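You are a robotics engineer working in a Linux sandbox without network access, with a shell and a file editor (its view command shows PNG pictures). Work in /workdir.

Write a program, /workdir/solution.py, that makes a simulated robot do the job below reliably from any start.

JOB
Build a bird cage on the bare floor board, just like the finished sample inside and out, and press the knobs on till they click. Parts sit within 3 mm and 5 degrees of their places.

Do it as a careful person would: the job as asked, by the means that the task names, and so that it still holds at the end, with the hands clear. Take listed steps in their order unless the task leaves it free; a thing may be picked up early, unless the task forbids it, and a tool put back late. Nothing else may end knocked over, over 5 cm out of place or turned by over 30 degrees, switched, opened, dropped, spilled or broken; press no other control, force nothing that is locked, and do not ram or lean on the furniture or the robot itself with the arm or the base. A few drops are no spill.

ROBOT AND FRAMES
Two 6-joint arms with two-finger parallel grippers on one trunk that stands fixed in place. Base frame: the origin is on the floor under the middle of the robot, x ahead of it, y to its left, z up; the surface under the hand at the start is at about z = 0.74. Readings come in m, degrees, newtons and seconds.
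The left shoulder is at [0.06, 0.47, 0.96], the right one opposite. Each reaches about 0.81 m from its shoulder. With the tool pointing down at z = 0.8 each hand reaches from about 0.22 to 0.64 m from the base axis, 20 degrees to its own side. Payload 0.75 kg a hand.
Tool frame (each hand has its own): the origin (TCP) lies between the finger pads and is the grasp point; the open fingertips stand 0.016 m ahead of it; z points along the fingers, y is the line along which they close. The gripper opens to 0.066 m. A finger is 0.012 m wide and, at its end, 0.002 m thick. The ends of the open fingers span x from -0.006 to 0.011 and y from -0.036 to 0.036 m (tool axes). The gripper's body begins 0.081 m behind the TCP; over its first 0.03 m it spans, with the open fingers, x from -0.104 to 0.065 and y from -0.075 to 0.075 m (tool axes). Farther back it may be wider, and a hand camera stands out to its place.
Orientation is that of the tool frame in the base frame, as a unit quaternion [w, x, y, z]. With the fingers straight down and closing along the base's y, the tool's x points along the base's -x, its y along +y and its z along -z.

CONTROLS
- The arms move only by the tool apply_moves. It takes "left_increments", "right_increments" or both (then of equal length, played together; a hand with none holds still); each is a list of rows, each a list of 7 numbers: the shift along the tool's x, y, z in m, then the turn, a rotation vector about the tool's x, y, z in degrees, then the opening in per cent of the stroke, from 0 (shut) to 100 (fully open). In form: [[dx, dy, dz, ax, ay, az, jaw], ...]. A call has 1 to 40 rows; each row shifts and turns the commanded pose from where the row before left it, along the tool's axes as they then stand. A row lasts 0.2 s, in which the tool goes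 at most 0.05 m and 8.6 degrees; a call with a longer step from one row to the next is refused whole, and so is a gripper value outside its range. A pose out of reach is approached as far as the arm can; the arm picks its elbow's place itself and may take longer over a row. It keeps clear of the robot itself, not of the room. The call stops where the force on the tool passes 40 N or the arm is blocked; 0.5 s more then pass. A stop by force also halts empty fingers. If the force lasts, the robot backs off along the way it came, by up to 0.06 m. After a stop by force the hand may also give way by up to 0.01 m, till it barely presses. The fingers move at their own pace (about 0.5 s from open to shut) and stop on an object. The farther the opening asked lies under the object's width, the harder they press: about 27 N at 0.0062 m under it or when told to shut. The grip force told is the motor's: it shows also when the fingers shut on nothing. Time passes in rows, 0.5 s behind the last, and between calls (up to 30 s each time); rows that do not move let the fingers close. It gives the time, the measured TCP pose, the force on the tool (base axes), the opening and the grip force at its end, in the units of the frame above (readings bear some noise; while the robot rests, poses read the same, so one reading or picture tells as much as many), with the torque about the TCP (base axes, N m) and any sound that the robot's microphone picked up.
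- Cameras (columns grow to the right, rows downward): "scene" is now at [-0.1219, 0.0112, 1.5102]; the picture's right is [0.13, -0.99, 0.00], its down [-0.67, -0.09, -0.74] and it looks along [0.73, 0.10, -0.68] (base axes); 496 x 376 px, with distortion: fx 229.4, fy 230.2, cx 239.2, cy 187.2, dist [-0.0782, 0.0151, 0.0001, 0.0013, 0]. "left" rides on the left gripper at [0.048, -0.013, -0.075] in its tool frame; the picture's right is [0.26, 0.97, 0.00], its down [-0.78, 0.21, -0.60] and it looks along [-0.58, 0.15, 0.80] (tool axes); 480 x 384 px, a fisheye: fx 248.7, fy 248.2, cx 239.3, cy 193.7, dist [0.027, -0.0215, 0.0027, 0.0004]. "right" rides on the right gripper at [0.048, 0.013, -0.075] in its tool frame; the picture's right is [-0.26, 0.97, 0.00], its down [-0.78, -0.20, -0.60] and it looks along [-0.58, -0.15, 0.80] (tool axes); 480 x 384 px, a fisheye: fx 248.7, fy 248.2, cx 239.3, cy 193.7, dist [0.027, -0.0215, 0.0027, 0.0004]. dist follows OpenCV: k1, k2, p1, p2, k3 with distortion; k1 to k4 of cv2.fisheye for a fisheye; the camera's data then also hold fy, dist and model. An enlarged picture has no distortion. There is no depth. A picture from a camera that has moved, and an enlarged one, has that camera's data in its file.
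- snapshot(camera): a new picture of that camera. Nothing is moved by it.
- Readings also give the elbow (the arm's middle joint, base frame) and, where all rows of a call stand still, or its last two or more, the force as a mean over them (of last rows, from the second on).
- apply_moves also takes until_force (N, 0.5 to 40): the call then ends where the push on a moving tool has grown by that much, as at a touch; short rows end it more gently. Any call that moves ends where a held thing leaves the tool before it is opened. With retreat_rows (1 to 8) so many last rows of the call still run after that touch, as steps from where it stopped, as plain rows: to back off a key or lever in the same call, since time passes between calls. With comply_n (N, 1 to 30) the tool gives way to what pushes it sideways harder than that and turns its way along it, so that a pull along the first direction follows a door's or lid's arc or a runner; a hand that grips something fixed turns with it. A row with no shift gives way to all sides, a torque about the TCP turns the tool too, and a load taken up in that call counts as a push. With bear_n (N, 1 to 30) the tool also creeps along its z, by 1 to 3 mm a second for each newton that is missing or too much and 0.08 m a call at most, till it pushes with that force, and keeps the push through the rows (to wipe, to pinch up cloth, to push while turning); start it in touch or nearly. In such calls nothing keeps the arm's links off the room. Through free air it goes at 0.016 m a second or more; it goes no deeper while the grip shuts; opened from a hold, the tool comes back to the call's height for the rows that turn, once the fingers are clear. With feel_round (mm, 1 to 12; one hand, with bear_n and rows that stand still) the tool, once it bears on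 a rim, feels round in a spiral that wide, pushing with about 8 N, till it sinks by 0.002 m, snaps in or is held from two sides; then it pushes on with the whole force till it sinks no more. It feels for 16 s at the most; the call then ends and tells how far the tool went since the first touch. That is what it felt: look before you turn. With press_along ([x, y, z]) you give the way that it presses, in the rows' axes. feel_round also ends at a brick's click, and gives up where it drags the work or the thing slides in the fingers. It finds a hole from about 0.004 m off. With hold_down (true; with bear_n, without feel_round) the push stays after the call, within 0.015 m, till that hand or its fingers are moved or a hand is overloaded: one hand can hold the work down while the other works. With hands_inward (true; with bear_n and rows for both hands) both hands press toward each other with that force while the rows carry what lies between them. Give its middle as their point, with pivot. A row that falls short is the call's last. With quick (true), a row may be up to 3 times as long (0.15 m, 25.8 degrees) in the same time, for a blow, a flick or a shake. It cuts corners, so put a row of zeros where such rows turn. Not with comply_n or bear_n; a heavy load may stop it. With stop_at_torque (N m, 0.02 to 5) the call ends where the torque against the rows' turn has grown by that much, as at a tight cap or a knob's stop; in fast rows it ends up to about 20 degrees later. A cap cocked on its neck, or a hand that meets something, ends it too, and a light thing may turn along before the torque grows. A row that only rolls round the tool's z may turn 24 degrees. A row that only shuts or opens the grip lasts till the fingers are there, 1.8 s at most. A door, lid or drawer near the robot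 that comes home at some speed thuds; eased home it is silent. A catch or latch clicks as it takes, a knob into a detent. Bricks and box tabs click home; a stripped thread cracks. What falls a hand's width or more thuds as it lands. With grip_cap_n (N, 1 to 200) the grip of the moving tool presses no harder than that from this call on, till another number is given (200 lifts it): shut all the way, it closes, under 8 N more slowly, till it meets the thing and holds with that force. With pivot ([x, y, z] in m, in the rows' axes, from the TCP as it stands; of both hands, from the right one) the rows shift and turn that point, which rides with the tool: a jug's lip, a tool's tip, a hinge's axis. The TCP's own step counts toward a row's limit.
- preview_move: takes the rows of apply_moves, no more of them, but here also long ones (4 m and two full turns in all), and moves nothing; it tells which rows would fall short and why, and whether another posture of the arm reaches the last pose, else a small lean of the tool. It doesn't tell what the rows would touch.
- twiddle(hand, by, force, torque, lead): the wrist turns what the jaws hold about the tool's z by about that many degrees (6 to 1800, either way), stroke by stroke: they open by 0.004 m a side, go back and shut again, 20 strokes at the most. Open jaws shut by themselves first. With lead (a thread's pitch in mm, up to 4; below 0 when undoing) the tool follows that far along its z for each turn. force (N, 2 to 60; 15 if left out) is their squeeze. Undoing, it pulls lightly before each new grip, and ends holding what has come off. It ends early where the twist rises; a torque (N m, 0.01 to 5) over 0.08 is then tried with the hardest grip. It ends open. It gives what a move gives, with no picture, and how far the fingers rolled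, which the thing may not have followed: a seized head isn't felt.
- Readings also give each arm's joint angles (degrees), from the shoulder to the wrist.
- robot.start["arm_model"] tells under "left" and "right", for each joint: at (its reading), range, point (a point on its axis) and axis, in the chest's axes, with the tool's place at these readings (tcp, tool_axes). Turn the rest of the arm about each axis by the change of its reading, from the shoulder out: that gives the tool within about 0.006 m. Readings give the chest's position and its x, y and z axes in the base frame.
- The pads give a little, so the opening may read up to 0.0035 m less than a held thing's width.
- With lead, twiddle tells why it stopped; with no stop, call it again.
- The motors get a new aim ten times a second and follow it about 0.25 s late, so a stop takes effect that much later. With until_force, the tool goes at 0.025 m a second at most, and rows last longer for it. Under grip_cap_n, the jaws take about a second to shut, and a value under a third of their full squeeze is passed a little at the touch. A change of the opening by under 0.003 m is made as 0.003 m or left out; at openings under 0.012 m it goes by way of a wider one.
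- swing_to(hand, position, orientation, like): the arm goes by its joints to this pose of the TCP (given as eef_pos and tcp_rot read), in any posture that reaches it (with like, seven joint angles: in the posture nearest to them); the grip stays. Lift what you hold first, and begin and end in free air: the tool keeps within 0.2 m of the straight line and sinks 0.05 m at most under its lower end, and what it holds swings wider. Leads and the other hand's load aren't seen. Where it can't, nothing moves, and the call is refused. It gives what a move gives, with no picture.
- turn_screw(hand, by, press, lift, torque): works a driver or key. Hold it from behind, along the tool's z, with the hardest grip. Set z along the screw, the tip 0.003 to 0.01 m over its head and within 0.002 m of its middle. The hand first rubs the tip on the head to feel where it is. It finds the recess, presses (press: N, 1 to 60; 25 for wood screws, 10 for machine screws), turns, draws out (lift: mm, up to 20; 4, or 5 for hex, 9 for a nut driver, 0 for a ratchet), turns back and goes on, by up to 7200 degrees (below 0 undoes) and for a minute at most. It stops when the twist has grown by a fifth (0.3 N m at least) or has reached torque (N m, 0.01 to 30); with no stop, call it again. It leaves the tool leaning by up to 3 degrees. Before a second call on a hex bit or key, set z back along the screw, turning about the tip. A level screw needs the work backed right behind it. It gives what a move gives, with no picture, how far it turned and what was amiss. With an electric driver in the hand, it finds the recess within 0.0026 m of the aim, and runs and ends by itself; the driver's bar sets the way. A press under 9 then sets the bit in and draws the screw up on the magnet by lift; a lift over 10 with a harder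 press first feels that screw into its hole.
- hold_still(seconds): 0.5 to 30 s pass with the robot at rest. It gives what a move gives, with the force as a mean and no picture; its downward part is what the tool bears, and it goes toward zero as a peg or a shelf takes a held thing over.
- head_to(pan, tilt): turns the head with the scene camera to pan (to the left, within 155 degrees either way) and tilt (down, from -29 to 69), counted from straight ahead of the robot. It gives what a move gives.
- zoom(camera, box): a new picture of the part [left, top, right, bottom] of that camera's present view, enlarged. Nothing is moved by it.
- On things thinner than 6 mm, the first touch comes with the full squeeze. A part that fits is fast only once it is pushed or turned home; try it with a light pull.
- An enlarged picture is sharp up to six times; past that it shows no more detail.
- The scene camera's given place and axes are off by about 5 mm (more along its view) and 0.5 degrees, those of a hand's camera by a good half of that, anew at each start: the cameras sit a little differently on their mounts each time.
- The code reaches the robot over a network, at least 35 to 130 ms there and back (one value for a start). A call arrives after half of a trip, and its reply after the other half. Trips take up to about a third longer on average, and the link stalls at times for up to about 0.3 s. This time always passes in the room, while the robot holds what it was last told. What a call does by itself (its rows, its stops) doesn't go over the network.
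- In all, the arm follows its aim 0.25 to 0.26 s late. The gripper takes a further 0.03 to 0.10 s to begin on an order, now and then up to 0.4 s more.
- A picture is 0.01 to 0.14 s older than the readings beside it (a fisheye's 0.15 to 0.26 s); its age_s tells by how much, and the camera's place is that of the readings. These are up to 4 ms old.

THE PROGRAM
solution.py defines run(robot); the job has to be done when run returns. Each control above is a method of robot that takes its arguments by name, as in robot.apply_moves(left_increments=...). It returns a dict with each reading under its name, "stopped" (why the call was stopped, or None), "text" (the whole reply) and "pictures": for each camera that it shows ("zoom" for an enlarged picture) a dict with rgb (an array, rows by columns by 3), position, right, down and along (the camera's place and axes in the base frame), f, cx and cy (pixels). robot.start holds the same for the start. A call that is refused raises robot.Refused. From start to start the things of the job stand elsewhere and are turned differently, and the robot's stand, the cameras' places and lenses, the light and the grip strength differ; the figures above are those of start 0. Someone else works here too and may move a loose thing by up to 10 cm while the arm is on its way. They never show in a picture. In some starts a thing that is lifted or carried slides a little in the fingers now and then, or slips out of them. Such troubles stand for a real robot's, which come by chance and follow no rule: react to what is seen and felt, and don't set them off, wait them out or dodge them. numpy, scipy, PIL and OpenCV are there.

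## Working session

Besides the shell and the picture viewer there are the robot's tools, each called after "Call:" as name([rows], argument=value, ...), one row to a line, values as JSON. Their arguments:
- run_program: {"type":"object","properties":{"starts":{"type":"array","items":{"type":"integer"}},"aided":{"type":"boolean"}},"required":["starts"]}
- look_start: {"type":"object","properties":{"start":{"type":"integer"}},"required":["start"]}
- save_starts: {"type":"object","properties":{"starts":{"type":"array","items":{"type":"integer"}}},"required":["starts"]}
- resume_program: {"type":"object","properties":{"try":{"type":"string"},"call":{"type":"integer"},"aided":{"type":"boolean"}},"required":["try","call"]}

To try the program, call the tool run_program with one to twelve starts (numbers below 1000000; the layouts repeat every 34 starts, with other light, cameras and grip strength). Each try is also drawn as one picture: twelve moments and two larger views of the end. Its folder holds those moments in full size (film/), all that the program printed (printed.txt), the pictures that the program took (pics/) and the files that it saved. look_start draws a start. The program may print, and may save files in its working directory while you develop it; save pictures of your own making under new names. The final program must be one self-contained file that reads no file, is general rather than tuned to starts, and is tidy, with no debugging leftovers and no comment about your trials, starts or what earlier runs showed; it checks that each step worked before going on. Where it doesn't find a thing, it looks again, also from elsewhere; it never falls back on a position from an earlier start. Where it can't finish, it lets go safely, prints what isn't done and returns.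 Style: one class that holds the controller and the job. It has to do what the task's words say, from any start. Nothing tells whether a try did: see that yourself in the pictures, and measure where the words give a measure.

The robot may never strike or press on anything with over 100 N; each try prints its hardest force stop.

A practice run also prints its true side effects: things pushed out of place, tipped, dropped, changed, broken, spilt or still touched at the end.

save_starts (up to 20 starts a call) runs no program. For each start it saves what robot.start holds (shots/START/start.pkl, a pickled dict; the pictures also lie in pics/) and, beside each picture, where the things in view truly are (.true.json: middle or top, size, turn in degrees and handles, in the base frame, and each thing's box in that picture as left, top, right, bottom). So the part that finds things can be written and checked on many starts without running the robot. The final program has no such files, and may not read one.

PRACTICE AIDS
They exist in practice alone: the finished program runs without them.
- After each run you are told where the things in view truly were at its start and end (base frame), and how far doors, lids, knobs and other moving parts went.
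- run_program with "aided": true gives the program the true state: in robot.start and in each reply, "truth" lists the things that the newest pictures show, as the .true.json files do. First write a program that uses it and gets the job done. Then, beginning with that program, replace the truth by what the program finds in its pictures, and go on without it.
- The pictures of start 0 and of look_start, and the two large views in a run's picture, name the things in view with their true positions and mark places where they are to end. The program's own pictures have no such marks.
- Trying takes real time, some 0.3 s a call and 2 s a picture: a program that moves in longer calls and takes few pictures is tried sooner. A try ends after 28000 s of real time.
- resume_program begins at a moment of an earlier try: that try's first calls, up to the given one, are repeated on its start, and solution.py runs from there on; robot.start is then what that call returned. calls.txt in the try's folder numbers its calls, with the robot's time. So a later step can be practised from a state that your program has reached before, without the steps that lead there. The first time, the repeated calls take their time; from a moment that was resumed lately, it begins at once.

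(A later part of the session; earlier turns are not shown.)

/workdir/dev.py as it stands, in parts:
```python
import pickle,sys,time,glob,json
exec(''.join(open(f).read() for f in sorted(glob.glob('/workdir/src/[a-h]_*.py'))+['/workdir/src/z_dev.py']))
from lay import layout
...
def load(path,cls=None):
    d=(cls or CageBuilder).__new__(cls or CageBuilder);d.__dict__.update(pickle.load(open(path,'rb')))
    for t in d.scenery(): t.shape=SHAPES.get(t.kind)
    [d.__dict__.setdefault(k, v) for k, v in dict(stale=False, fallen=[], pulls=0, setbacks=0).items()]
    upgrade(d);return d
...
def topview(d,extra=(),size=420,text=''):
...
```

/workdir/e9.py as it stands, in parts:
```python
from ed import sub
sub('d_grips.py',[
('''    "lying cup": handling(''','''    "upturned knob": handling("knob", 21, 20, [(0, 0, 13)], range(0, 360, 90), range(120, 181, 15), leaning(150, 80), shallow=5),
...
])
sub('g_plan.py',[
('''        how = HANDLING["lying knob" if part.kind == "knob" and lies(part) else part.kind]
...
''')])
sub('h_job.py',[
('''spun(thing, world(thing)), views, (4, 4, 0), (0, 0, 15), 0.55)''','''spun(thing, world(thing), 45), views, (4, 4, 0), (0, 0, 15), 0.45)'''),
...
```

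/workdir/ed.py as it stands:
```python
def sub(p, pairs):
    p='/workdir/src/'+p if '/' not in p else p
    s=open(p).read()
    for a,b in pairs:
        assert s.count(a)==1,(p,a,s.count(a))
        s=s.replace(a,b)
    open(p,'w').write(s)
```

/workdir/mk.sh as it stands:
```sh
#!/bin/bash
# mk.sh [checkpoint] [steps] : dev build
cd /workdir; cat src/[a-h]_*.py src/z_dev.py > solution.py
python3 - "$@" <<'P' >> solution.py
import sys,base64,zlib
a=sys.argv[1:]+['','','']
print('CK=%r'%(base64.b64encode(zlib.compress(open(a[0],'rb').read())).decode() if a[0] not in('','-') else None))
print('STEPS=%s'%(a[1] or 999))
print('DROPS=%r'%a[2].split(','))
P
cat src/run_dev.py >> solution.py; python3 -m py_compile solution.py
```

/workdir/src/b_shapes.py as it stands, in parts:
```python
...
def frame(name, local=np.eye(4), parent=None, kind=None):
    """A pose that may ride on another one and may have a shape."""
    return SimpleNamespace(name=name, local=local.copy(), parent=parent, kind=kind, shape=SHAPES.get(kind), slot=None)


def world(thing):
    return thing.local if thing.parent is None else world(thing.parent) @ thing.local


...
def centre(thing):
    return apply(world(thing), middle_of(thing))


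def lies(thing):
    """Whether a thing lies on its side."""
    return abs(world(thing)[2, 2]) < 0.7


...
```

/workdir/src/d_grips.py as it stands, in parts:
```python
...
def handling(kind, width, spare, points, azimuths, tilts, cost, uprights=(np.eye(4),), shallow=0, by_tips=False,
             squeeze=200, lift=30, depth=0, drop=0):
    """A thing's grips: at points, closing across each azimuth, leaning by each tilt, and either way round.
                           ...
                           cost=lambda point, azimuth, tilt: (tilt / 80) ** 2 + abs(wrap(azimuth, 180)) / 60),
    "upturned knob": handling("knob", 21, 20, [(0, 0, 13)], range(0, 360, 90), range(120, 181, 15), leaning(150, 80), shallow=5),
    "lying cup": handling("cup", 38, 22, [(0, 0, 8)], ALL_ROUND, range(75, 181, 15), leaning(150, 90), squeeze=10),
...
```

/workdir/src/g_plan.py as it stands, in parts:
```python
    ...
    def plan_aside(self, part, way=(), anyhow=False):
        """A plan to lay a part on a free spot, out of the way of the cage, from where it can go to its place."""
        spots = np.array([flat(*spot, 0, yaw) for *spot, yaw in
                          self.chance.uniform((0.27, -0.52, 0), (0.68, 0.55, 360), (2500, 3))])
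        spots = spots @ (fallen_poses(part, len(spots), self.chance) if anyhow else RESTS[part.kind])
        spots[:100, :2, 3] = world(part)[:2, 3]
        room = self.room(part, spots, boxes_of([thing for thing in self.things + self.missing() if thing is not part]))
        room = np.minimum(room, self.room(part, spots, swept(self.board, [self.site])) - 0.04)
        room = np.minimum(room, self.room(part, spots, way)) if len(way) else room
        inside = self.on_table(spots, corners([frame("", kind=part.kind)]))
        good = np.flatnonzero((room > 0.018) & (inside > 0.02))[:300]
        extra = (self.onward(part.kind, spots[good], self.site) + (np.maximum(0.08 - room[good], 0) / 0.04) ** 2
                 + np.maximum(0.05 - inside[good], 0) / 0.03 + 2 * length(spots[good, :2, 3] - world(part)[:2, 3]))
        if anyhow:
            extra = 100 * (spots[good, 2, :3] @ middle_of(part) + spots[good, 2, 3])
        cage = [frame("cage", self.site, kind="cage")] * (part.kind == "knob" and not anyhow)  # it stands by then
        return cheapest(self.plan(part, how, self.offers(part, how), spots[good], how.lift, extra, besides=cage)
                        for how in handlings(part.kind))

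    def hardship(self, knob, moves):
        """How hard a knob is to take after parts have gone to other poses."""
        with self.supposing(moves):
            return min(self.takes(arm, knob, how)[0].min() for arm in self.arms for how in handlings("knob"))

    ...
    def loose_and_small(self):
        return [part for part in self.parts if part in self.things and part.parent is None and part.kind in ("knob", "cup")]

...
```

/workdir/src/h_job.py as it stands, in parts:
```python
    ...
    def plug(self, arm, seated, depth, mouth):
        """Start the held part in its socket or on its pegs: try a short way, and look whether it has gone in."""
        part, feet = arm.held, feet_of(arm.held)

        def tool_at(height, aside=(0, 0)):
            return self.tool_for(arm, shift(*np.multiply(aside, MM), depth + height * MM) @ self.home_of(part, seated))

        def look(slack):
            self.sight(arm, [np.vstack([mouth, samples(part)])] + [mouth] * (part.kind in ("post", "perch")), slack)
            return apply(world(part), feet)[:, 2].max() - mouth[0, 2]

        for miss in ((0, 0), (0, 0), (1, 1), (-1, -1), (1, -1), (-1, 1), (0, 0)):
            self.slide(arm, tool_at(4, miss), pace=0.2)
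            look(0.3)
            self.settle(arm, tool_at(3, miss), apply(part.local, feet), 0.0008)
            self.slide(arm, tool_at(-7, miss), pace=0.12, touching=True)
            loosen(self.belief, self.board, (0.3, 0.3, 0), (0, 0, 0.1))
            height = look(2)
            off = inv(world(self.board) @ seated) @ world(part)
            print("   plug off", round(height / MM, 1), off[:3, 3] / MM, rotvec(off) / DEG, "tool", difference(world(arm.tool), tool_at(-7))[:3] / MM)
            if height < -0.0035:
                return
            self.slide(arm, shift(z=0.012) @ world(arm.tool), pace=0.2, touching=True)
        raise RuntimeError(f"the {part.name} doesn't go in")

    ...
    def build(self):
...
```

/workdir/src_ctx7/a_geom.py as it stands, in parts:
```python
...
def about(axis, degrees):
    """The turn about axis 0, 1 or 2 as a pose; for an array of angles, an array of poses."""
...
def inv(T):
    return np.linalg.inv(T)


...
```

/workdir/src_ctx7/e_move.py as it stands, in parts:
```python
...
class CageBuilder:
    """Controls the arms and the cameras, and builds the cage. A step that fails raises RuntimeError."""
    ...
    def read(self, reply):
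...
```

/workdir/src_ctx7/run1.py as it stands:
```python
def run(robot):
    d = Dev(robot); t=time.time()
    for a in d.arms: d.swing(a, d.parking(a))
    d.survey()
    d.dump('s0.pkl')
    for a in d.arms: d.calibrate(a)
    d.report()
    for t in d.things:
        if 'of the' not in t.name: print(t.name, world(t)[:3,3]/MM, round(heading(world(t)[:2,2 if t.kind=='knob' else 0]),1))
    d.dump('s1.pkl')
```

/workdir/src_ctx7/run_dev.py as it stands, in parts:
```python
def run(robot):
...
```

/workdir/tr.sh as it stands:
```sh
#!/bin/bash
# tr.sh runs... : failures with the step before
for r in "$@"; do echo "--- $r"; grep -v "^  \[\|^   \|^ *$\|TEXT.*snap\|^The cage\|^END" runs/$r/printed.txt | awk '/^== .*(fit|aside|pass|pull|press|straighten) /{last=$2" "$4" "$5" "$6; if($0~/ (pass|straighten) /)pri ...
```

```bash
cd /workdir && cat > e1.py <<'E'
from ed import sub
sub('d_grips.py',[('"upturned knob": handling("knob", 21, 20, [(0, 0, 13)], range(0, 360, 90), range(120, 181, 15)','"upturned knob": handling("knob", 21, 20, [(0, 0, 13)], range(0, 360, 45), range(120, 181, 15)')])
sub('g_plan.py',[('''        cage = [frame("cage", self.site, kind="cage")] * (part.kind == "knob" and not anyhow)  # it stands by then
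''','''        if part.kind == "knob" and not lies(part):
            spots = spots @ about(2, self.chance.choice(range(0, 360, 45), len(spots)))  # any side may come to lie on top
        cage = [frame("cage", self.site, kind="cage")] * (part.kind == "knob" and not anyhow)  # it stands by then
''')])
E
python3 e1.py; cat > t_a.py <<'E'
from dev import *
d=load('runs/026_start107/fail762.pkl')
k=[p for p in d.parts if p.kind=='knob' and p.parent is not d.board][0]
if k not in d.things: d.things.append(k)
t=time.time();p=d.plan_aside(k);print(p.cost, p.arm.name if np.isfinite(p.cost) else '', p.goal[:3,3] if np.isfinite(p.cost) else '',time.time()-t)
d=load('runs/026_start107/ck102.pkl')
parts, places = [sorted((thing for thing in group if thing.kind != "knob"), key=lambda thing: thing.kind) for group in (d.parts, d.places)]
built = [(part, world(place)) for part, place in zip(parts, places)]
print(d.site[:2,3],world(d.board)[:2,3])
for knob in d.loose_and_small():
    if knob.kind!='knob': continue
    p=d.plan_aside(knob)
    print(knob.name,centre(knob),d.hardship(knob,[]),d.hardship(knob,built),p.cost,d.hardship(knob,built+[(knob,p.goal)]) if np.isfinite(p.cost) else '')
cv2.imwrite('m.png',topview(d,size=900))
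E
python3 t_a.py | head -c 3000; ./tr.sh 026_start107 | head -40; grep '^==' runs/026_start107/printed.txt | cut -c1-140 | head -60
```

```text
7.649349010939964 right [ 0.5  -0.45  0.75] 0.49570631980895996
[ 0.36 -0.03] [ 0.36 -0.02]
knob 1 [ 0.43 -0.51  0.75] 0.6453241162200654 0.6453241162200654 1.5371349310067686 0.6676911836475038
knob 2 [0.32 0.23 0.75] 0.7992572743746998 0.6810094270899298 2.0748144622784994 0.6666123309882878
knob 3 [ 0.64 -0.1   0.75] 4.243290262735625 4.288977777211485 7.436437793356304 0.685712357152294
knob 4 [0.32 0.33 0.75] 0.703673712407674 0.703673712407674 1.533349352801143 0.68697231278498
--- 026_start107
@742 aside knob 3 => the knob 3 isn't where it was
@742 aside knob 3 => == @754 [187] fallen knob 3 [571.7  -70.64 753.47] up [-0.01 -0.03 -1.  ]
@742 aside knob 3 => the knob 3 can't be brought to its place
@742 aside knob 3 => == @762 [188] fallen knob 3 [571.8  -71.45 753.24] up [-0.   -0.02 -1.  ]
@742 aside knob 3 => the knob 3 can't be brought to its place
@742 aside knob 3 => == @770 [189] fallen knob 3 [572.49 -74.04 751.96] up [ 0.   -0.01 -1.  ]
@742 aside knob 3 => the knob 3 can't be brought to its place
@742 aside knob 3 => == @778 [190] fallen knob 3 [574.51 -75.64 751.61] up [-0.   -0.02 -1.  ]
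@742 aside knob 3 => the knob 3 can't be brought to its place
@742 aside knob 3 => == @786 [191] fallen knob 3 [572.44 -71.58 752.62] up [-0.02 -0.03 -1.  ]
@742 aside knob 3 => the knob 3 can't be brought to its place
@742 aside knob 3 => == @794 [192] fallen knob 3 [571.74 -69.81 753.83] up [-0.01 -0.01 -1.  ]
== @43 t=84 aside knob 4 left cost 2.2 tilt 0 to [314.1 321.4 750.5]
== @59 t=142 aside knob 2 left cost 2.1 tilt 0 to [304.14 229.69 750.5 ]
== @74 t=173 aside knob 1 right cost 2.7 tilt 0 to [ 416.33 -513.86  750.5 ]
== @91 t=210 pull board right cost 0.0 tilt 0 width 55 to [360. -25.] -105
== @105 t=231 fit cup right cost 1.2 tilt 0 to [344.29 -72.88 748.  ]
== @137 t=269 fit post 2/postR right cost 0.3 tilt 45 to [450.39  64.82 760.  ]
== @177 t=323 fit post 4/postR right cost 0.2 tilt 15 to [ 395.45 -144.37  760.  ]
== @215 t=383 fit post 5/postR right cost 0.0 tilt 30 to [ 263.84 -110.03  760.  ]
== @244 t=422 fit perch 1/postR right cost 0.2 tilt 15 to [368.64  20.63 760.  ]
== @277 t=471 fit post 3/postR right cost 0.2 tilt 30 to [318.7   99.08 760.  ]
== @321 t=534 fit door wall 3/wallR left cost 0.2 tilt 20 to [291.53  -5.3  760.  ]
== @385 t=608 fit short wall 1/wallR left cost 0.1 tilt 10 to [384.63  81.86 760.  ]
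== @444 t=673 fit long wall 4/wallR left cost 1.4 tilt 50 to [423.06 -39.57 760.  ]
== @517 t=754 fit short wall 2/wallR left cost 2.1 tilt 60 to [ 330.11 -127.06  760.  ]
== @575 t=848 fit roof right cost 0.1 tilt 15 to [357.38 -22.58 918.  ]
== @605 t=889 fit knob 1 right cost 2.3 tilt 20 to [ 264.45 -110.03  918.  ]
== @632 press knob 1
== @646 t=961 fit knob 2 left cost 2.5 tilt 20 to [450.38  64.5  918.  ]
== @679 press knob 2
== @693 t=1033 fit knob 4 left cost 2.6 tilt 20 to [318.8   99.04 918.  ]
== @727 press knob 4
== @742 t=1108 aside knob 3 right cost 7.3 tilt 42 to [ 436.72 -412.81  750.5 ]
== @754 [187] fallen knob 3 [571.7  -70.64 753.47] up [-0.01 -0.03 -1.  ]
== @762 [188] fallen knob 3 [571.8  -71.45 753.24] up [-0.   -0.02 -1.  ]
== @770 [189] fallen knob 3 [572.49 -74.04 751.96] up [ 0.   -0.01 -1.  ]
== @778 [190] fallen knob 3 [574.51 -75.64 751.61] up [-0.   -0.02 -1.  ]
== @786 [191] fallen knob 3 [572.44 -71.58 752.62] up [-0.02 -0.03 -1.  ]
== @794 [192] fallen knob 3 [571.74 -69.81 753.83] up [-0.01 -0.01 -1.  ]
== @802 [193] fallen knob 3 [572.8  -77.38 750.79] up [ 0.   -0.02 -1.  ]
== @810 [194] fallen knob 3 [572.17 -70.73 753.26] up [-0.01 -0.02 -1.  ]
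== @818 [195] fallen knob 3 [571.85 -70.74 753.42] up [-0.01 -0.03 -1.  ]
== @826 [196] fallen knob 3 [571.95 -72.08 753.03] up [-0.   -0.01 -1.  ]
```

```bash
cd /workdir && ls runs/026_start107/*.pkl | tail -32 | xargs -n1 basename | tr '\n' ' '; ls runs | tail -14
```

```text
ck507.pkl ck565.pkl ck602.pkl ck629.pkl ck643.pkl ck676.pkl ck690.pkl ck724.pkl ck739.pkl ck747.pkl ck755.pkl ck763.pkl ck771.pkl ck779.pkl ck787.pkl ck795.pkl ck803.pkl ck811.pkl ck819.pkl drives.pkl end.pkl fail746.pkl fail754.pkl fail762.pkl fail770.pkl fail778.pkl fail786.pkl fail794.pkl fail802.pkl fail810.pkl fail818.pkl fail826.pkl 025_start70
025_start71
026_start102
026_start103
026_start104
026_start105
026_start106
026_start107
026_start108
026_start109
026_start111
026_start113
026_start122
026_start127
```

```bash
cd /workdir && ./mk.sh runs/026_start107/ck747.pkl 8 && echo ok
```

```text
ok
```

Call:
resume_program(try="026_start107", call=747)

```text
start 107: the program ran to its end; ended at 1280 s after 79 calls; force stops 0; side effects: none; picture: runs/027_start107/film.png
truly, at the start (base frame, m): cage floor board middle [0.478, -0.082, 0.75], turned -88.0 degrees; cage post middle [0.324, -0.339, 0.84], turned -96.0 degrees; cage post middle [0.319, -0.389, 0.84], turned -96.0 degrees; cage post middle [0.314, -0.439, 0.84], turned -96.0 degrees; cage post middle [0.309, -0.488, 0.84], turned -96.0 degrees; short cage wall middle [0.42, 0.226, 0.822], turned -84.0 degrees; short cage wall middle [0.489, 0.233, 0.822], turned -84.0 degrees; cage door wall middle [0.559, 0.24, 0.822], turned -84.0 degrees; long cage wall middle [0.629, 0.247, 0.822], turned -84.0 degrees; bird perch middle [0.329, -0.289, 0.788], turned -96.0 degrees; seed cup middle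 [0.445, -0.408, 0.756], turned 150.0 degrees; cage roof middle [0.601, -0.403, 0.76], turned -91.0 degrees; corner knob middle [0.336, 0.008, 0.75], turned 119.0 degrees; corner knob middle [0.28, 0.109, 0.75], turned 152.0 degrees; corner knob middle [0.305, -0.101, 0.75], turned -80.0 degrees; corner knob middle [0.642, -0.1, 0.75], turned -47.0 degrees
truly, at the end (base frame, m): cage floor board middle [0.346, -0.02, 0.75], turned -104.0 degrees; cage post middle [0.448, 0.066, 0.84], turned 76.0 degrees; cage post middle [0.316, 0.1, 0.84], turned -15.0 degrees; cage post middle [0.394, -0.143, 0.841], turned -105.0 degrees; cage post middle [0.262, -0.11, 0.84], turned -14.0 degrees; short cage wall middle [0.382, 0.082, 0.834], turned -14.0 degrees; short cage wall middle [0.328, -0.127, 0.834], turned -14.0 degrees; cage door wall middle [0.289, -0.006, 0.834], turned -105.0 degrees; long cage wall middle [0.421, -0.038, 0.834], turned -104.0 degrees; bird perch middle [0.366, 0.022, 0.788], turned 76.0 degrees; seed cup middle [0.342, -0.072, 0.762], turned -176.0 degrees; cage roof middle [0.354, -0.022, 0.931], turned -104.0 degrees; corner knob middle [0.316, 0.1, 0.932], turned 41.0 degrees; corner knob middle [0.448, 0.066, 0.932], turned 84.0 degrees; corner knob middle [0.262, -0.11, 0.932], turned 134.0 degrees; corner knob middle [0.394, -0.143, 0.932], turned -130.0 degrees
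0. 0. 0.] 0.1s
  [218@804] match scene+left+right BAD knob 3:0.11/281 board:0.06/46 perch 1/postR:0.62/39 all 0.54 strain 3.3 moved [0. 0. 0.] [0. 0. 0.] 0.5s
   plug off -8.1 [-1.04 -0.45  7.87] [ 0.06 -0.06 -0.07] tool [ 0.53  0.13 -1.14]
  [219@810] match scene+left+right ok knob 3:0.63/322 board:0.16/47 perch 1/postR:0.69/49 all 0.62 strain 4.0 moved [-0.15  0.21  2.06] [0.18 0.08 0.05] 0.6s
== @813 press knob 3
  [220@818] match scene+right ok knob 3:0.98/139 board:0.17/57 perch 1/postR:0.71/49 all 0.79 strain 1.8 moved [-0.03  0.08  0.02] [-0.23  0.14  0.  ] 0.4s
  TEXT 822 heard: snap
   press 22 [ 1.13  1.69 -0.43] [3.4, 2.5, 22.5]
The cage is built.
END 15 clicked 4 fails 2 cpu 32
```

```bash
cd /workdir && cat src/a_geom.py src/d_arm.py src/e_move.py | head -c 29500
```

```text
"""Builds the bird cage with both arms.

Every part, joint and camera is a frame with an uncertain pose. The parts' edges are fitted to the pictures, which
finds the parts and calibrates arms and cameras in one filter. Grips and paths are planned against those frames.
"""
import itertools
from contextlib import contextmanager
from types import SimpleNamespace

import cv2
import numpy as np
from scipy import ndimage
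from scipy.optimize import linear_sum_assignment
from scipy.sparse.csgraph import dijkstra
from scipy.spatial import ConvexHull
from scipy.spatial.transform import Rotation

MM = 1e-3
DEG = np.pi / 180
UP = np.array([0.0, 0.0, 1.0])
CUBE = np.array(list(itertools.product((-1, 1), repeat=3)))


# ---------------------------------------------------------------- geometry

def rot(vector):
    return cv2.Rodrigues(np.asarray(vector, float))[0]


def rotvec(matrix):
    return Rotation.from_matrix(matrix[..., :3, :3]).as_rotvec()


def pose(place=(0, 0, 0), turn=None):
    T = np.eye(4)
    T[:3, 3] = place
    if turn is not None:
        T[:3, :3] = turn[:3, :3]
    return T


def shift(x=0.0, y=0.0, z=0.0):
    return pose((x, y, z))


def about(axis, degrees):
    """The turn about axis 0, 1 or 2 as a pose; for an array of angles, an array of poses."""
    angle = np.asarray(degrees) * DEG
    T = np.tile(np.eye(4), angle.shape + (1, 1))
    i, j = (axis + 1) % 3, (axis + 2) % 3
    T[..., i, i] = T[..., j, j] = np.cos(angle)
    T[..., j, i] = np.sin(angle)
    T[..., i, j] = -np.sin(angle)
    return T


def flat(x, y, z, yaw):
    return shift(x, y, z) @ about(2, yaw)


def inv(T):
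    return np.linalg.inv(T)


def apply(T, points):
    return np.asarray(points, float) @ T[:3, :3].T + T[:3, 3]


def nudged(T, twist):
    """T shifted, and turned about its own origin, along the axes it is given in."""
    return pose(T[:3, 3] + twist[:3], rot(twist[3:]) @ T[:3, :3])


def difference(A, B):
    """The twist that takes B to A."""
    return np.r_[A[:3, 3] - B[:3, 3], rotvec(A[:3, :3] @ B[:3, :3].T)]


def between(A, B, part):
    return nudged(A, part * difference(B, A))


def heading(vector):
    return np.arctan2(vector[1], vector[0]) / DEG


def wrap(angle, period=360.0):
    return (angle + period / 2) % period - period / 2


def length(vectors):
    return np.linalg.norm(vectors, axis=-1)


def unit(vectors):
    return vectors / (length(vectors)[..., None] + 1e-12)


def box_gaps(A, a, B, b):
    """How far boxes, given by poses and half sizes, lie apart, pair by pair; negative where they overlap."""
    R = A[:, :3, :3].transpose(0, 2, 1) @ B[:, :3, :3]
    t = np.einsum("nji,nj->ni", A[:, :3, :3], B[:, :3, 3] - A[:, :3, 3])
    size = np.abs(R)
    first = np.abs(t) - a - np.einsum("nij,nj->ni", size, b)
    second = np.abs(np.einsum("ni,nij->nj", t, R)) - b - np.einsum("ni,nij->nj", a, size)
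    one, two = [1, 2, 0], [2, 0, 1]
    crossed = (np.abs(t[:, two, None] * R[:, one] - t[:, one, None] * R[:, two])
               - a[:, one, None] * size[:, two] - a[:, two, None] * size[:, one]
               - b[:, None, one] * size[:, :, two] - b[:, None, two] * size[:, :, one])
    crossed = np.where(size < 0.9999, crossed / np.sqrt(np.maximum(1 - R * R, 1e-6)), -1.0)
    return np.max([first.max(1), second.max(1), crossed.max((1, 2))], axis=0)


# ---------------------------------------------------------------- the arms' kinematics

JOINT_AXES = (2, 1, 1, 2, 1, 2)
LINKS = (shift(), shift(), shift(0.06, 0, 0.3), shift(0, 0, 0.2), shift(0, 0, 0.1), shift())
LINK_KINDS = (None, "upper arm", "forearm", "wrist", "knuckle", None)
TOOL = shift(0, 0, 0.2)
JOINT_LIMITS = np.array([(-175, -104, 2, -175, -105, -175), (175, 70, 178, 175, 126, 175)])
JOINT_DOUBT = (0.7, 0.6, 0.7, 2.2, 1.7, 4.0)
JOINT_SWEEP = np.array([0.55, 0.55, 0.45, 0.25, 0.3, 0.15]) * DEG  # about how far a degree moves the hand and its load
STROKE = 0.066
# Each link's mass (kg) and where it lies.
MASSES = ((0, (0, 0, 0)), (0.8, (0.02, 0, 0.2)), (0.32, (0, 0, 0.1)), (0.41, (0, 0, 0.05)), (0.12, (0, 0, 0.045)),
          (0.85, (-0.015, 0, 0.1)))
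# Degrees that each joint gives per N m, and that it trails by friction without load and per N m.
SOFTNESS = np.array([(0.15, 0.15, 0.11, 0.4, 0.4, 0.4), (0.15, 0.2, 0.16, 0.2, 0.13, 0.23), (0, 0.08, 0.07, 0, 0.3, 0)])
LEAST_TURNS = (0.04, 0.07, 0.12, 0.1, 0.1, 0.12)  # a joint asked to turn by less is better left at rest


def chain(shoulder, joints):
    """The poses of the six links and the tool, along the third axis from the end."""
    joints, T, out = np.asarray(joints, float), shoulder, []
    for k, (link, axis) in enumerate(zip(LINKS, JOINT_AXES)):
        T = T @ link @ about(axis, joints[..., k])
        out.append(T)
    return np.stack(out + [T @ TOOL], -3)


def joint_rates(links, point):
    """How a turn of each joint by one radian moves the point (rows 0 to 2) and turns it (rows 3 to 5)."""
    axes = np.array([links[k, :3, axis] for k, axis in enumerate(JOINT_AXES)])
    return np.hstack([np.cross(axes, point - links[:6, :3, 3]), axes]).T


def gravity_torques(links):
    torques = np.zeros(6)
    for k, (mass, place) in enumerate(MASSES):
        torques[:k + 1] -= 9.81 * mass * joint_rates(links, apply(links[k], place))[2, :k + 1]
    return torques


def postures(shoulder, tools):
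    """Both sets of joint angles, with the elbow up, for each tool pose; NaN where it is out of reach."""
    T = inv(shoulder) @ tools
    wrist = T[..., :3, 3] - TOOL[2, 3] * T[..., :3, 2]
    upper, lean = np.hypot(0.06, 0.3), np.arctan2(0.06, 0.3)
    cosine = (np.sum(wrist * wrist, -1) - upper ** 2 - 0.09) / (0.6 * upper)
    bend = np.where(np.abs(cosine) < 1, np.arccos(np.clip(cosine, -1, 1)), np.nan)
    waist = np.arctan2(wrist[..., 1], wrist[..., 0]) / DEG
    lift = (np.arctan2(length(wrist[..., :2]), wrist[..., 2]) - lean
            - np.arctan2(0.3 * np.sin(bend), upper + 0.3 * np.cos(bend))) / DEG
    elbow = (bend + lean) / DEG
    M = about(1, -lift - elbow) @ about(2, -waist) @ T
    return np.stack([np.stack([waist, lift, elbow, np.arctan2(s * M[..., 1, 2], s * M[..., 0, 2]) / DEG,
                               s * np.arccos(np.clip(M[..., 2, 2], -1, 1)) / DEG,
                               np.arctan2(s * M[..., 2, 1], -s * M[..., 2, 0]) / DEG], -1) for s in (1, -1)], -2)


def awkwardness(joints):
    """Small for an easy posture, growing toward a stretched arm, a straight wrist and the joints' ends."""
    room = np.minimum(joints - JOINT_LIMITS[0], JOINT_LIMITS[1] - joints).min(-1)
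    elbow, wrist = joints[..., 2], np.abs(joints[..., 4])
    cost = (np.maximum(55 - elbow, 0) / 20) ** 2 + (np.maximum(30 - wrist, 0) / 15) ** 2 \
        + (np.maximum(20 - room, 0) / 12) ** 2 + (joints[..., 3] / 120) ** 2 + (joints[..., 5] / 300) ** 2 \
        + 0.7 * (joints[..., 4] < 0)
    return np.where((room > 4) & (elbow > 23) & (wrist > 7), cost, np.inf)


def boxes_of(things, base=None):
    """The poses and half sizes of the things' boxes, in the base frame or as seen from the given pose."""
    if not things:
        return np.zeros((0, 4, 4)), np.zeros((0, 3))
    poses = np.concatenate([world(thing) @ thing.shape.middles for thing in things])
    return poses if base is None else inv(base) @ poses, np.concatenate([thing.shape.halves for thing in things])


def heaped(poses, halves):
    """Rows of box poses as one set of boxes."""
    return poses.reshape(-1, 4, 4), np.tile(halves, (len(poses), 1))


def swept(thing, poses):
    return heaped(np.asarray(poses)[:, None] @ thing.shape.middles, thing.shape.halves)


def least_gaps(poses, halves, obstacles, table=True, enough=0.04):
    """For each row of box poses, the least gap to the obstacles' boxes and to the table."""
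    gaps = np.full(len(poses), enough)
    if table:
        gaps = np.minimum(gaps, (poses[..., 2, 3] - np.sum(np.abs(poses[..., 2, :3]) * halves, -1)).min(1) - TABLE_Z)
    middles, radii = poses[..., :3, 3], length(halves) + enough
    pairs = [np.zeros((0, 3), int)]
    for k, (T, half) in enumerate(zip(*obstacles)):
        near = np.argwhere(length(np.maximum(np.abs((middles - T[:3, 3]) @ T[:3, :3]) - half, 0)) < radii)
        pairs.append(np.c_[near, np.full(len(near), k)])
    row, box, other = np.concatenate(pairs).T
    if len(row):
        np.minimum.at(gaps, row, box_gaps(poses[row, box], halves[box], obstacles[0][other], obstacles[1][other]))
    return gaps


def nearness(nodes, spot):
    """A cost for the straight way between each two nodes that grows as it passes near a blocked spot."""
    products = (nodes - spot) @ (nodes - spot).T
    squares = np.diag(products)[:, None]
    spans, ahead = squares + squares.T - 2 * products + 1e-9, squares - products
    part = np.clip(ahead / spans, 0, 1)
    return 0.1 * np.exp(-(squares - 2 * part * ahead + part * part * spans) / 0.08 ** 2)


# ---------------------------------------------------------------- the robot at its job

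class CageBuilder:
    """Controls the arms and the cameras, and builds the cage. A step that fails raises RuntimeError."""

    def __init__(self, robot):
        self.robot = robot
        self.chance = np.random.default_rng(0)
        self.belief = SimpleNamespace(frames=[], cov=np.zeros((0, 0)))
        self.arms = [self.new_arm("left", -1), self.new_arm("right", 1)]
        self.read(robot.start)
        for arm in self.arms:
            arm.camera = self.new_camera(arm.name, robot.start["pictures"][arm.name], arm.tool)
            arm.bracket = arm.camera.local.copy()
            loosen(self.belief, arm.camera, 5, 0.3)
        self.head = self.edge = self.site = None
        self.stale = True  # whether some thing's place has to be found anew
        self.things = [frame("platform", kind="platform")]  # those whose places are known
        self.kit, self.fallen, self.clicks = [], [], 0
        self.pulls = 0
        self.setbacks = 0  # steps that have failed since a part was last put in its place
        self.board = self.new_group("board", "board")
        self.sample = self.new_group("board", "sample", DESIGN)
        self.racks = [self.new_group(kind, kind, RACKED[kind]) for kind in RACKED]
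        for name in ("roof", "cup", "knob 1", "knob 2", "knob 3", "knob 4"):
            self.new_group(name.split()[0], name)
        self.parts = [thing for thing in self.kit if thing.kind in {kind for kind, *_ in DESIGN}
                      and thing.parent is not self.sample]
        for part in self.parts:
            part.rack, part.racked = part.parent, part.local.copy()
            if part.parent:
                self.seat(part, part.parent, world(part))
        self.places = [frame(kind, flat(*np.multiply(place, MM), yaw), self.board, kind) for kind, place, yaw, _ in DESIGN]
        for place, (*_, symmetry) in zip(self.places, DESIGN):
            place.symmetry, place.part, place.fast, place.tries = symmetry, None, place.kind != "knob", 0

    def new_arm(self, name, side):
        arm = SimpleNamespace(name=name, side=side, signs=np.array([side, 1, 1, side, 1, side]), seats=[], links=[],
                              mount=shift(0.06, -0.47 * side, 0.96), jaw=100.0, squeeze=200, aim=None,
                              adrift=True, held=None, grip_width=0.0, opening=STROKE, visited=[],
                              drift=np.zeros(6), friction=np.ones(6))
        arm.shoulder = link = frame(name + " shoulder", arm.mount)
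        loosen(self.belief, link, 4, 0.35)
        for k, (axis, kind, deviation) in enumerate(zip(JOINT_AXES, LINK_KINDS, JOINT_DOUBT)):
            arm.seats.append(frame(f"{name} joint {k}", parent=link))
            link = frame(f"{name} link {k}", parent=arm.seats[-1], kind=kind)
            loosen(self.belief, link, 0, deviation * np.eye(3)[axis])
            arm.links.append(link)
        arm.tool = frame(name + " hand", TOOL, link, "hand")
        loosen(self.belief, arm.tool, 0.3, 0.06)
        arm.fingers = [frame(f"{name} finger {s}", parent=arm.tool, kind=f"finger {s}") for s in (1, -1)]
        arm.body = [link for link in arm.links if link.shape] + [arm.tool] + arm.fingers
        return arm

    def new_camera(self, name, lens, parent=None):
        camera = frame(name, parent=parent)
        put(camera, lens_pose(lens))
        camera.lens, camera.tint, camera.tints = lens, np.zeros(2), []
        self.view_of(camera, lens)
        return camera

    def new_group(self, kind, name, riders=()):
        """A thing that rests on the table, with others that ride on it; its place is still unknown."""
        lead = frame(name, RESTS[kind], kind=kind)
        self.kit += [lead] + [frame(f"{sort} {k + 1} of the {name}", flat(*np.multiply(place, MM), yaw), lead, sort)
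                              for k, (sort, place, yaw, *_) in enumerate(riders)]
        return lead

    def group_of(self, lead):
        return [lead] + [thing for thing in self.kit if thing is not lead and rides_on(thing, lead)]

    def other(self, arm):
        return self.arms[arm is self.arms[0]]

    # ------------------------------------------------------------ readings

    def call(self, control, **arguments):
        reply = getattr(self.robot, control)(**arguments)
        if "left_eef_pos" in reply:
            self.read(reply)
        return reply

    def read(self, reply):
        for arm in self.arms:
            arm.joints = np.delete(reply[arm.name + "_joint angles"], 2) * arm.signs
            turn = Rotation.from_quat(np.roll(reply[arm.name + "_tcp_rot"], -1)).as_matrix()
            self.refine_joints(arm, pose(reply[arm.name + "_eef_pos"], turn), 0.05)
            arm.width = reply[arm.name + "_gripper_width"]
            for finger, side in zip(arm.fingers, (1, -1)):
                finger.local = shift(0, side * arm.width / 2)

    @staticmethod
    def refine_joints(arm, tool, degrees):
        """Make the rounded joint readings agree with a reading of the tool's pose that is good to so many degrees."""
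        links = chain(arm.mount, arm.joints)
        weight = 1 / np.repeat([0.1 * MM, degrees * DEG], 3)
        rates = joint_rates(links, tool[:3, 3]) * DEG * weight[:, None]
        arm.joints = arm.joints + np.linalg.solve(rates.T @ rates + np.eye(6) / 0.04 ** 2,
                                                  rates.T @ (weight * difference(tool, links[6])))
        for seat, link, axis, angle in zip(arm.seats, LINKS, JOINT_AXES, arm.joints):
            seat.local = link @ about(axis, angle)

    @staticmethod
    def offsets(arm):
        """How far the joints truly stand from their readings."""
        return rotvec(np.array([link.local for link in arm.links]))[np.arange(6), JOINT_AXES] / DEG

    def links_at(self, arm, joints):
        return chain(world(arm.shoulder), joints + self.offsets(arm))

    def joints_for(self, arm, tools):
        return wrap(postures(world(arm.shoulder), tools) - self.offsets(arm))

    # ------------------------------------------------------------ room to move

    def obstacles(self, arm, but=(), other_arm=True):
        things = self.things + (self.other(arm).body if other_arm else [])
        return boxes_of([thing for thing in things if thing is not arm.held and thing not in but])

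    def arm_boxes(self, arm, joints, width=None):
        """The boxes of the arm and its hand for each set of joint angles."""
        links = self.links_at(arm, joints)
        width = np.broadcast_to(max(arm.width, arm.jaw * STROKE / 100) if width is None else width, len(links))
        carriers = [links[:, k] for k, kind in enumerate(LINK_KINDS) if kind] + [links[:, 6]]
        for side in (1, -1):
            carriers.append(links[:, 6].copy())
            carriers[-1][:, :3, 3] += side * width[:, None] / 2 * links[:, 6, :3, 1]
        poses = np.concatenate([T[:, None] @ part.shape.middles for T, part in zip(carriers, arm.body)], 1)
        return poses, np.concatenate([part.shape.halves for part in arm.body])

    def gaps(self, arm, joints, obstacles, width=None, enough=0.04):
        return least_gaps(*self.arm_boxes(arm, joints, width), obstacles, True, enough)

    def loaded_gaps(self, arm, joints, obstacles):
        gaps = self.gaps(arm, joints, obstacles)
        if arm.held:
            poses = self.links_at(arm, joints)[:, 6:] @ arm.held.local @ arm.held.shape.middles
            gaps = np.minimum(gaps, least_gaps(poses, arm.held.shape.halves, obstacles))
        return gaps

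    def exits(self, arm, joints):
        """Joint angles that lead up and out of a posture."""
        T = self.links_at(arm, joints)[6]
        tools = [shift(z=up) @ T @ shift(z=-back) for up in (0.03, 0.07, 0.12, 0.18, 0.25) for back in (0, 0.06)]
        lifted = self.joints_for(arm, np.array(tools))[:, int(joints[4] < 0)]
        raised = joints - np.outer((8, 16, 24, 34), (0, 1, -0.5, 0, 0, 0))
        return np.vstack([lifted[np.isfinite(awkwardness(lifted))], raised])

    def route(self, arm, goal, margin=0.02):
        """Joint angles to pass through on a free way to the goal, from a random road map that is checked lazily."""
        obstacles, ends = self.obstacles(arm), np.array([arm.joints, goal])
        end_gaps = self.loaded_gaps(arm, ends, obstacles)
        ups = self.links_at(arm, ends)[:, 6, 2, :3]
        steady = 0.8 if arm.held and arm.held.kind in ("cup", "roof") else 0

        def free(joints):
            away = length((joints[:, None] - ends) * JOINT_SWEEP)
            need = np.minimum(margin, (np.minimum(end_gaps - 0.003, end_gaps / 2) + 0.08 * np.maximum(away - 0.03, 0)).min(1))
            tools = self.links_at(arm, joints)[:, 6]
            level = (tools[:, 2, :3] @ ups.T).max(1) > steady * ups[0] @ ups[1]
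            return (self.loaded_gaps(arm, joints, obstacles) >= need) & level & (tools[:, 0, 3] > 0.12)

        exits = [self.exits(arm, joints) for joints in ends]
        nodes, blocked, clear = ends, {}, set()
        for count, spread in ((0, 0), (40, 0.3), (80, 0.7), (120, 1.4)):
            first, last = [side[self.chance.integers(len(side), size=count)] for side in exits]
            more = first + np.clip(self.chance.uniform(-0.3, 1.3, (count, 1)), 0, 1) * (last - first)
            more += spread * self.chance.uniform(0, 1, (count, 1)) * (
                self.chance.standard_normal((count, 6)) * (18, 16, 22, 14, 16, 16) + (0, -16, 6, 0, 0, 0))
            more = np.vstack([more, *exits]) if count and len(nodes) == 2 else more
            more = more[np.isfinite(awkwardness(more))]
            nodes = np.vstack([nodes, more[free(more)]]) if len(more) else nodes
            spans = length((nodes[:, None] - nodes) * JOINT_SWEEP)
            cost = spans + 0.06 + sum(nearness(nodes * JOINT_SWEEP, spot * JOINT_SWEEP) for spot in blocked.values())
            for _ in range(1 + count // 2):
                for i, j in blocked:
                    cost[i, j] = cost[j, i] = 0
                before, way = dijkstra(cost, indices=1, return_predecessors=True)[1], [0]
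                if before[0] < 0:
                    break
                while way[-1] != 1:
                    way.append(before[way[-1]])
                for i, j in zip(way, way[1:]):
                    if (i, j) not in clear:
                        steps = np.linspace(nodes[i], nodes[j], 3 + int(spans[i, j] / 0.012))
                        hits = steps[~free(steps)]
                        if len(hits):
                            blocked[i, j] = hits[len(hits) // 2]
                            cost += nearness(nodes * JOINT_SWEEP, blocked[i, j] * JOINT_SWEEP)
                            break
                        clear.add((i, j))
                else:
                    return nodes[way]
        return None

    # ------------------------------------------------------------ moving

    def paced(self, arm, knots, pace):
        """Joint angles for each row along the knots, easing in and out; a pace of 1 is about 0.15 m/s."""
        tools = self.links_at(arm, knots)[:, 6]
        turns = length(rotvec(inv(tools[:-1]) @ tools[1:])) / DEG
        steps = np.max([length(np.diff(tools[:, :3, 3], axis=0)) / 0.03, turns / 5.5,
                        np.abs(np.diff(knots, axis=0)).max(1) / 7], axis=0)
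        total = np.r_[0, np.cumsum(steps + 1e-9)]
        count = int(1.2 * total[-1] / pace) + 2
        speed = np.minimum(np.minimum(np.arange(count) + 1, count - np.arange(count) - 0.5), 3.5)
        return np.stack([np.interp(np.cumsum(speed) / speed.sum() * total[-1], total, q) for q in knots.T], 1)

    def drive(self, arm, path, force=(0, 0, 0), touching=False):
        """Command joint angles row by row, ahead of them by their lag; with a force, so that the tool pushes so."""
        rows, steps = [], np.diff(np.vstack([arm.joints, path]), axis=0)
        for k, (joints, direction) in enumerate(zip(path, np.sign(steps) * (np.abs(steps).sum(0) > LEAST_TURNS))):
            links = chain(arm.mount, joints)
            rates = joint_rates(links, links[6, :3, 3])
            torques = gravity_torques(links) - (k + 1) / len(path) * np.dot(force, rates[:3])
            band = SOFTNESS[1] + SOFTNESS[2] * np.abs(torques)
            command = joints - SOFTNESS[0] * torques + direction * band * arm.friction
            start, goal = arm.aim, nudged(chain(arm.mount, command)[6], -arm.drift)
            twist = difference(goal, start)
            count = 1 + int(max(length(twist[:3]) / 0.049, length(twist[3:]) / DEG / 8.4))
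            for part in np.arange(1, count + 1) / count:
                row = inv(arm.aim) @ between(start, goal, part)
                rows.append([*row[:3, 3].tolist(), *(rotvec(row) / DEG).tolist(), arm.jaw])
                arm.aim = arm.aim @ row
        stopped = self.send(arm, rows)
        errors = (arm.joints - path[-1]) * np.abs(direction)
        if not touching and not stopped and np.abs(errors).max() < 2:
            most = np.repeat([2 * MM, 0.45 * DEG], 3)
            arm.drift += (0.1 if self.parked(arm) else 0.27) * np.clip(rates @ errors * DEG, -most, most)
            arm.friction = np.clip(arm.friction - 0.03 * np.clip(errors, -0.45, 0.45) * direction / band, 0.6, 1.6)
        return stopped

    def send(self, arm, rows, **options):
        """Run rows, and tell whether they were stopped; the commanded pose is then no longer known well."""
        for first in range(0, len(rows), 40):
            reply = self.call("apply_moves", **{arm.name + "_increments": rows[first:first + 40]}, **options)
            self.clicks += any(sound in reply["text"].partition("heard")[2] for sound in ("snap", "click"))
            if reply["stopped"]:
                arm.aim, arm.adrift = chain(arm.mount, arm.joints)[6], True
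                break
        loosen(self.belief, arm.tool, 0.08, 0.02)
        if arm.held and (arm.width < 0.3 * arm.grip_width or "left the tool" in str(reply["stopped"])):
            part, arm.held = arm.held, None
            self.lose(part)
            raise RuntimeError(f"the {part.name} has slipped out of the fingers")
        return bool(reply["stopped"])

    def swing(self, arm, joints):
        """Go to joint angles by the robot's own joint move, after which the commanded pose is known."""
        T = chain(arm.mount, joints)[6]
        turn = np.roll(Rotation.from_matrix(T[:3, :3]).as_quat(), 1)
        try:
            self.call("swing_to", hand=arm.name, position=T[:3, 3].tolist(), orientation=turn.tolist(),
                      like=np.insert(joints * arm.signs, 2, 0).tolist())
        except self.robot.Refused as refusal:
            raise RuntimeError(f"the {arm.name} arm can't swing: {refusal}") from refusal
        arm.aim, arm.adrift = T, False

    def travel(self, arm, goal):
        """Go through free air to the joint angles."""
        for _ in range(3):
            if arm.adrift and self.loaded_gaps(arm, arm.joints[None], self.obstacles(arm))[0] > 0.02:
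                self.swing(arm, arm.joints)
            way = self.route(arm, goal)
            if way is None and not self.parked(self.other(arm)) and not self.other(arm).held:
                self.park(self.other(arm))
                way = self.route(arm, goal)
            if way is None:
                way = self.route(arm, goal, 0.008)
            if way is None:
                raise RuntimeError(f"the {arm.name} arm finds no free way")
            legs = [self.paced(arm, np.linspace(a, b, 12), 0.8 if arm.held else 1.2) for a, b in zip(way, way[1:])]
            self.drive(arm, np.vstack(legs))
            arm.tool.local = TOOL.copy()
            loosen(self.belief, arm.tool, 0.3, 0.06, afresh=True)
            if np.abs(arm.joints - goal).max() < 3 and not arm.adrift:
                return
            arm.adrift = True
        raise RuntimeError(f"the {arm.name} arm doesn't get to its goal")

    def line(self, arm, *goals):
        """Joint angles that take the tool along straight lines through the poses; None if it can't go so."""
        tools = [world(arm.tool)]
        for goal in goals:
            start, twist = tools[-1], difference(goal, tools[-1])
            count = 1 + int(length(twist[:3]) / 0.008 + length(twist[3:]) / DEG / 3)
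            tools += [between(start, goal, part) for part in np.arange(1, count + 1) / count]
        knots = self.joints_for(arm, np.array(tools) @ inv(arm.tool.local) @ TOOL)[:, int(arm.joints[4] < 0)]
        knots[0] = arm.joints
        inside = np.all((knots > JOINT_LIMITS[0] + 1) & (knots < JOINT_LIMITS[1] - 1))
        return knots if inside and np.abs(np.diff(knots, axis=0)).max() < 20 else None

    def slide(self, arm, *goals, pace=0.4, **how):
        knots = self.line(arm, *goals)
        if knots is None:
            raise RuntimeError(f"the {arm.name} arm can't move straight there")
        return self.drive(arm, self.paced(arm, knots, pace), **how)

    def set_jaws(self, arm, width, squeeze=None):
        """Open or shut the fingers to a width, pressing no harder than the squeeze."""
        arm.jaw = float(np.clip(100 * width / STROKE, 0, 100))
        options = {} if squeeze in (None, arm.squeeze) else {"grip_cap_n": squeeze}
        arm.squeeze = squeeze or arm.squeeze
        return self.send(arm, [[0.0] * 6 + [arm.jaw]] * 3, **options)

    @staticmethod
    def parking(arm):
        return np.array([-8.0 * arm.side, -25, 100, 0, 95, 0])

    def parked(self, arm):
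        return np.abs(arm.joints - self.parking(arm)).max() < 4

    def park(self, arm):
        if not self.parked(arm):
            self.travel(arm, self.parking(arm))
```

```bash
cd /workdir && cat > final.sh <<'E'
#!/bin/bash
# final.sh [out] : tidy build (drops the diagnostic lines)
cd /workdir; out=${1:-solution.py}
python3 - "$out" <<'P'
import glob,re,sys
s=''.join(open(f).read() for f in sorted(glob.glob('src/[a-h]_*.py')))
s=''.join(l for l in s.splitlines(True) if not l.lstrip().startswith('print("   ') and not l.rstrip().endswith('#DEV'))
s=s.rstrip()+'\n\n\ndef run(robot):\n    CageBuilder(robot).build()\n'
s=re.sub(r'\n{4,}','\n\n\n',s)
open(sys.argv[1],'w').write(s)
P
python3 -m py_compile $out && wc $out
E
chmod +x final.sh; python3 - <<'E'
from ed import sub
sub('h_job.py',[('            off = inv(world(self.board) @ seated) @ world(part)\n','            off = inv(world(self.board) @ seated) @ world(part) #DEV\n')])
E
./final.sh final.py; python3 -m pyflakes final.py 2>&1 | head; awk 'length>130' final.py | wc -l; cp -r src src_ctx8; (timeout 500 python3 t_sim.py 2 5 29 33 2>&1 | tail -12 | cut -c1-200)
```

```text
  2390  15852 131555 final.py
python3.13: No module named pyflakes
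0
 2 15 (0.44,-0.08,-90) 36s > cupR0.7 > k3L3.8 PbR0.8 cupR1.2 p2R0.6 p4R0.3 p3R0.1 nv perch1R0.1 p5R0.1 s2L0.7 door3L1.2 ~ s1L3.2 s1R0.0 s1R0.4 PwL0.0 long4L2.7 roofR1.3 k3L2.6 k1L2.8 > k4L4.1 k4L2.5 ~
 5 15 (0.36,-0.02,-105) 40s > k1L2.3 > k3R2.5 PbR0.1 > k2L2.0 > k4R8.1 cupR1.2 p2R0.3 p4R0.2 p5R0.0 nv perch1R0.2 p3R0.2 door3L0.2 s1L0.1 long4L1.5 s2L2.2 roofR0.1 k3R2.4 k1L2.4 k4R2.6 k2L2.9 | The ca
29 15 (0.44,-0.02,90) 39s > cupR1.4 HbL1.8 > k3R3.1 PbL0.8 cupR2.5 p2R0.3 p4R0.2 perch1R0.0 p3R0.1 p5R2.1 s2L0.4 door3L1.7 ~ s1L2.9 s1R0.0 s1R0.6 PwL0.0 long4L1.2 roofR0.8 k4R2.4 k2L2.5 k3R2.5 > k1L3.
33 15 (0.36,0.05,-105) 35s > k4L2.5 PbR1.0 > k3L3.0 cupR1.3 perch1L2.1 p4R0.2 p3R0.2 p2R0.3 p5R1.0 door3L0.1 s2L0.1 long4L0.7 s1L0.9 roofR0.5 k3L2.4 k2L2.5 k4L2.6 k1L3.7 | The cage is built.
```

```bash
cd /workdir && ./mk.sh - 999
```

```text
(no output)
```

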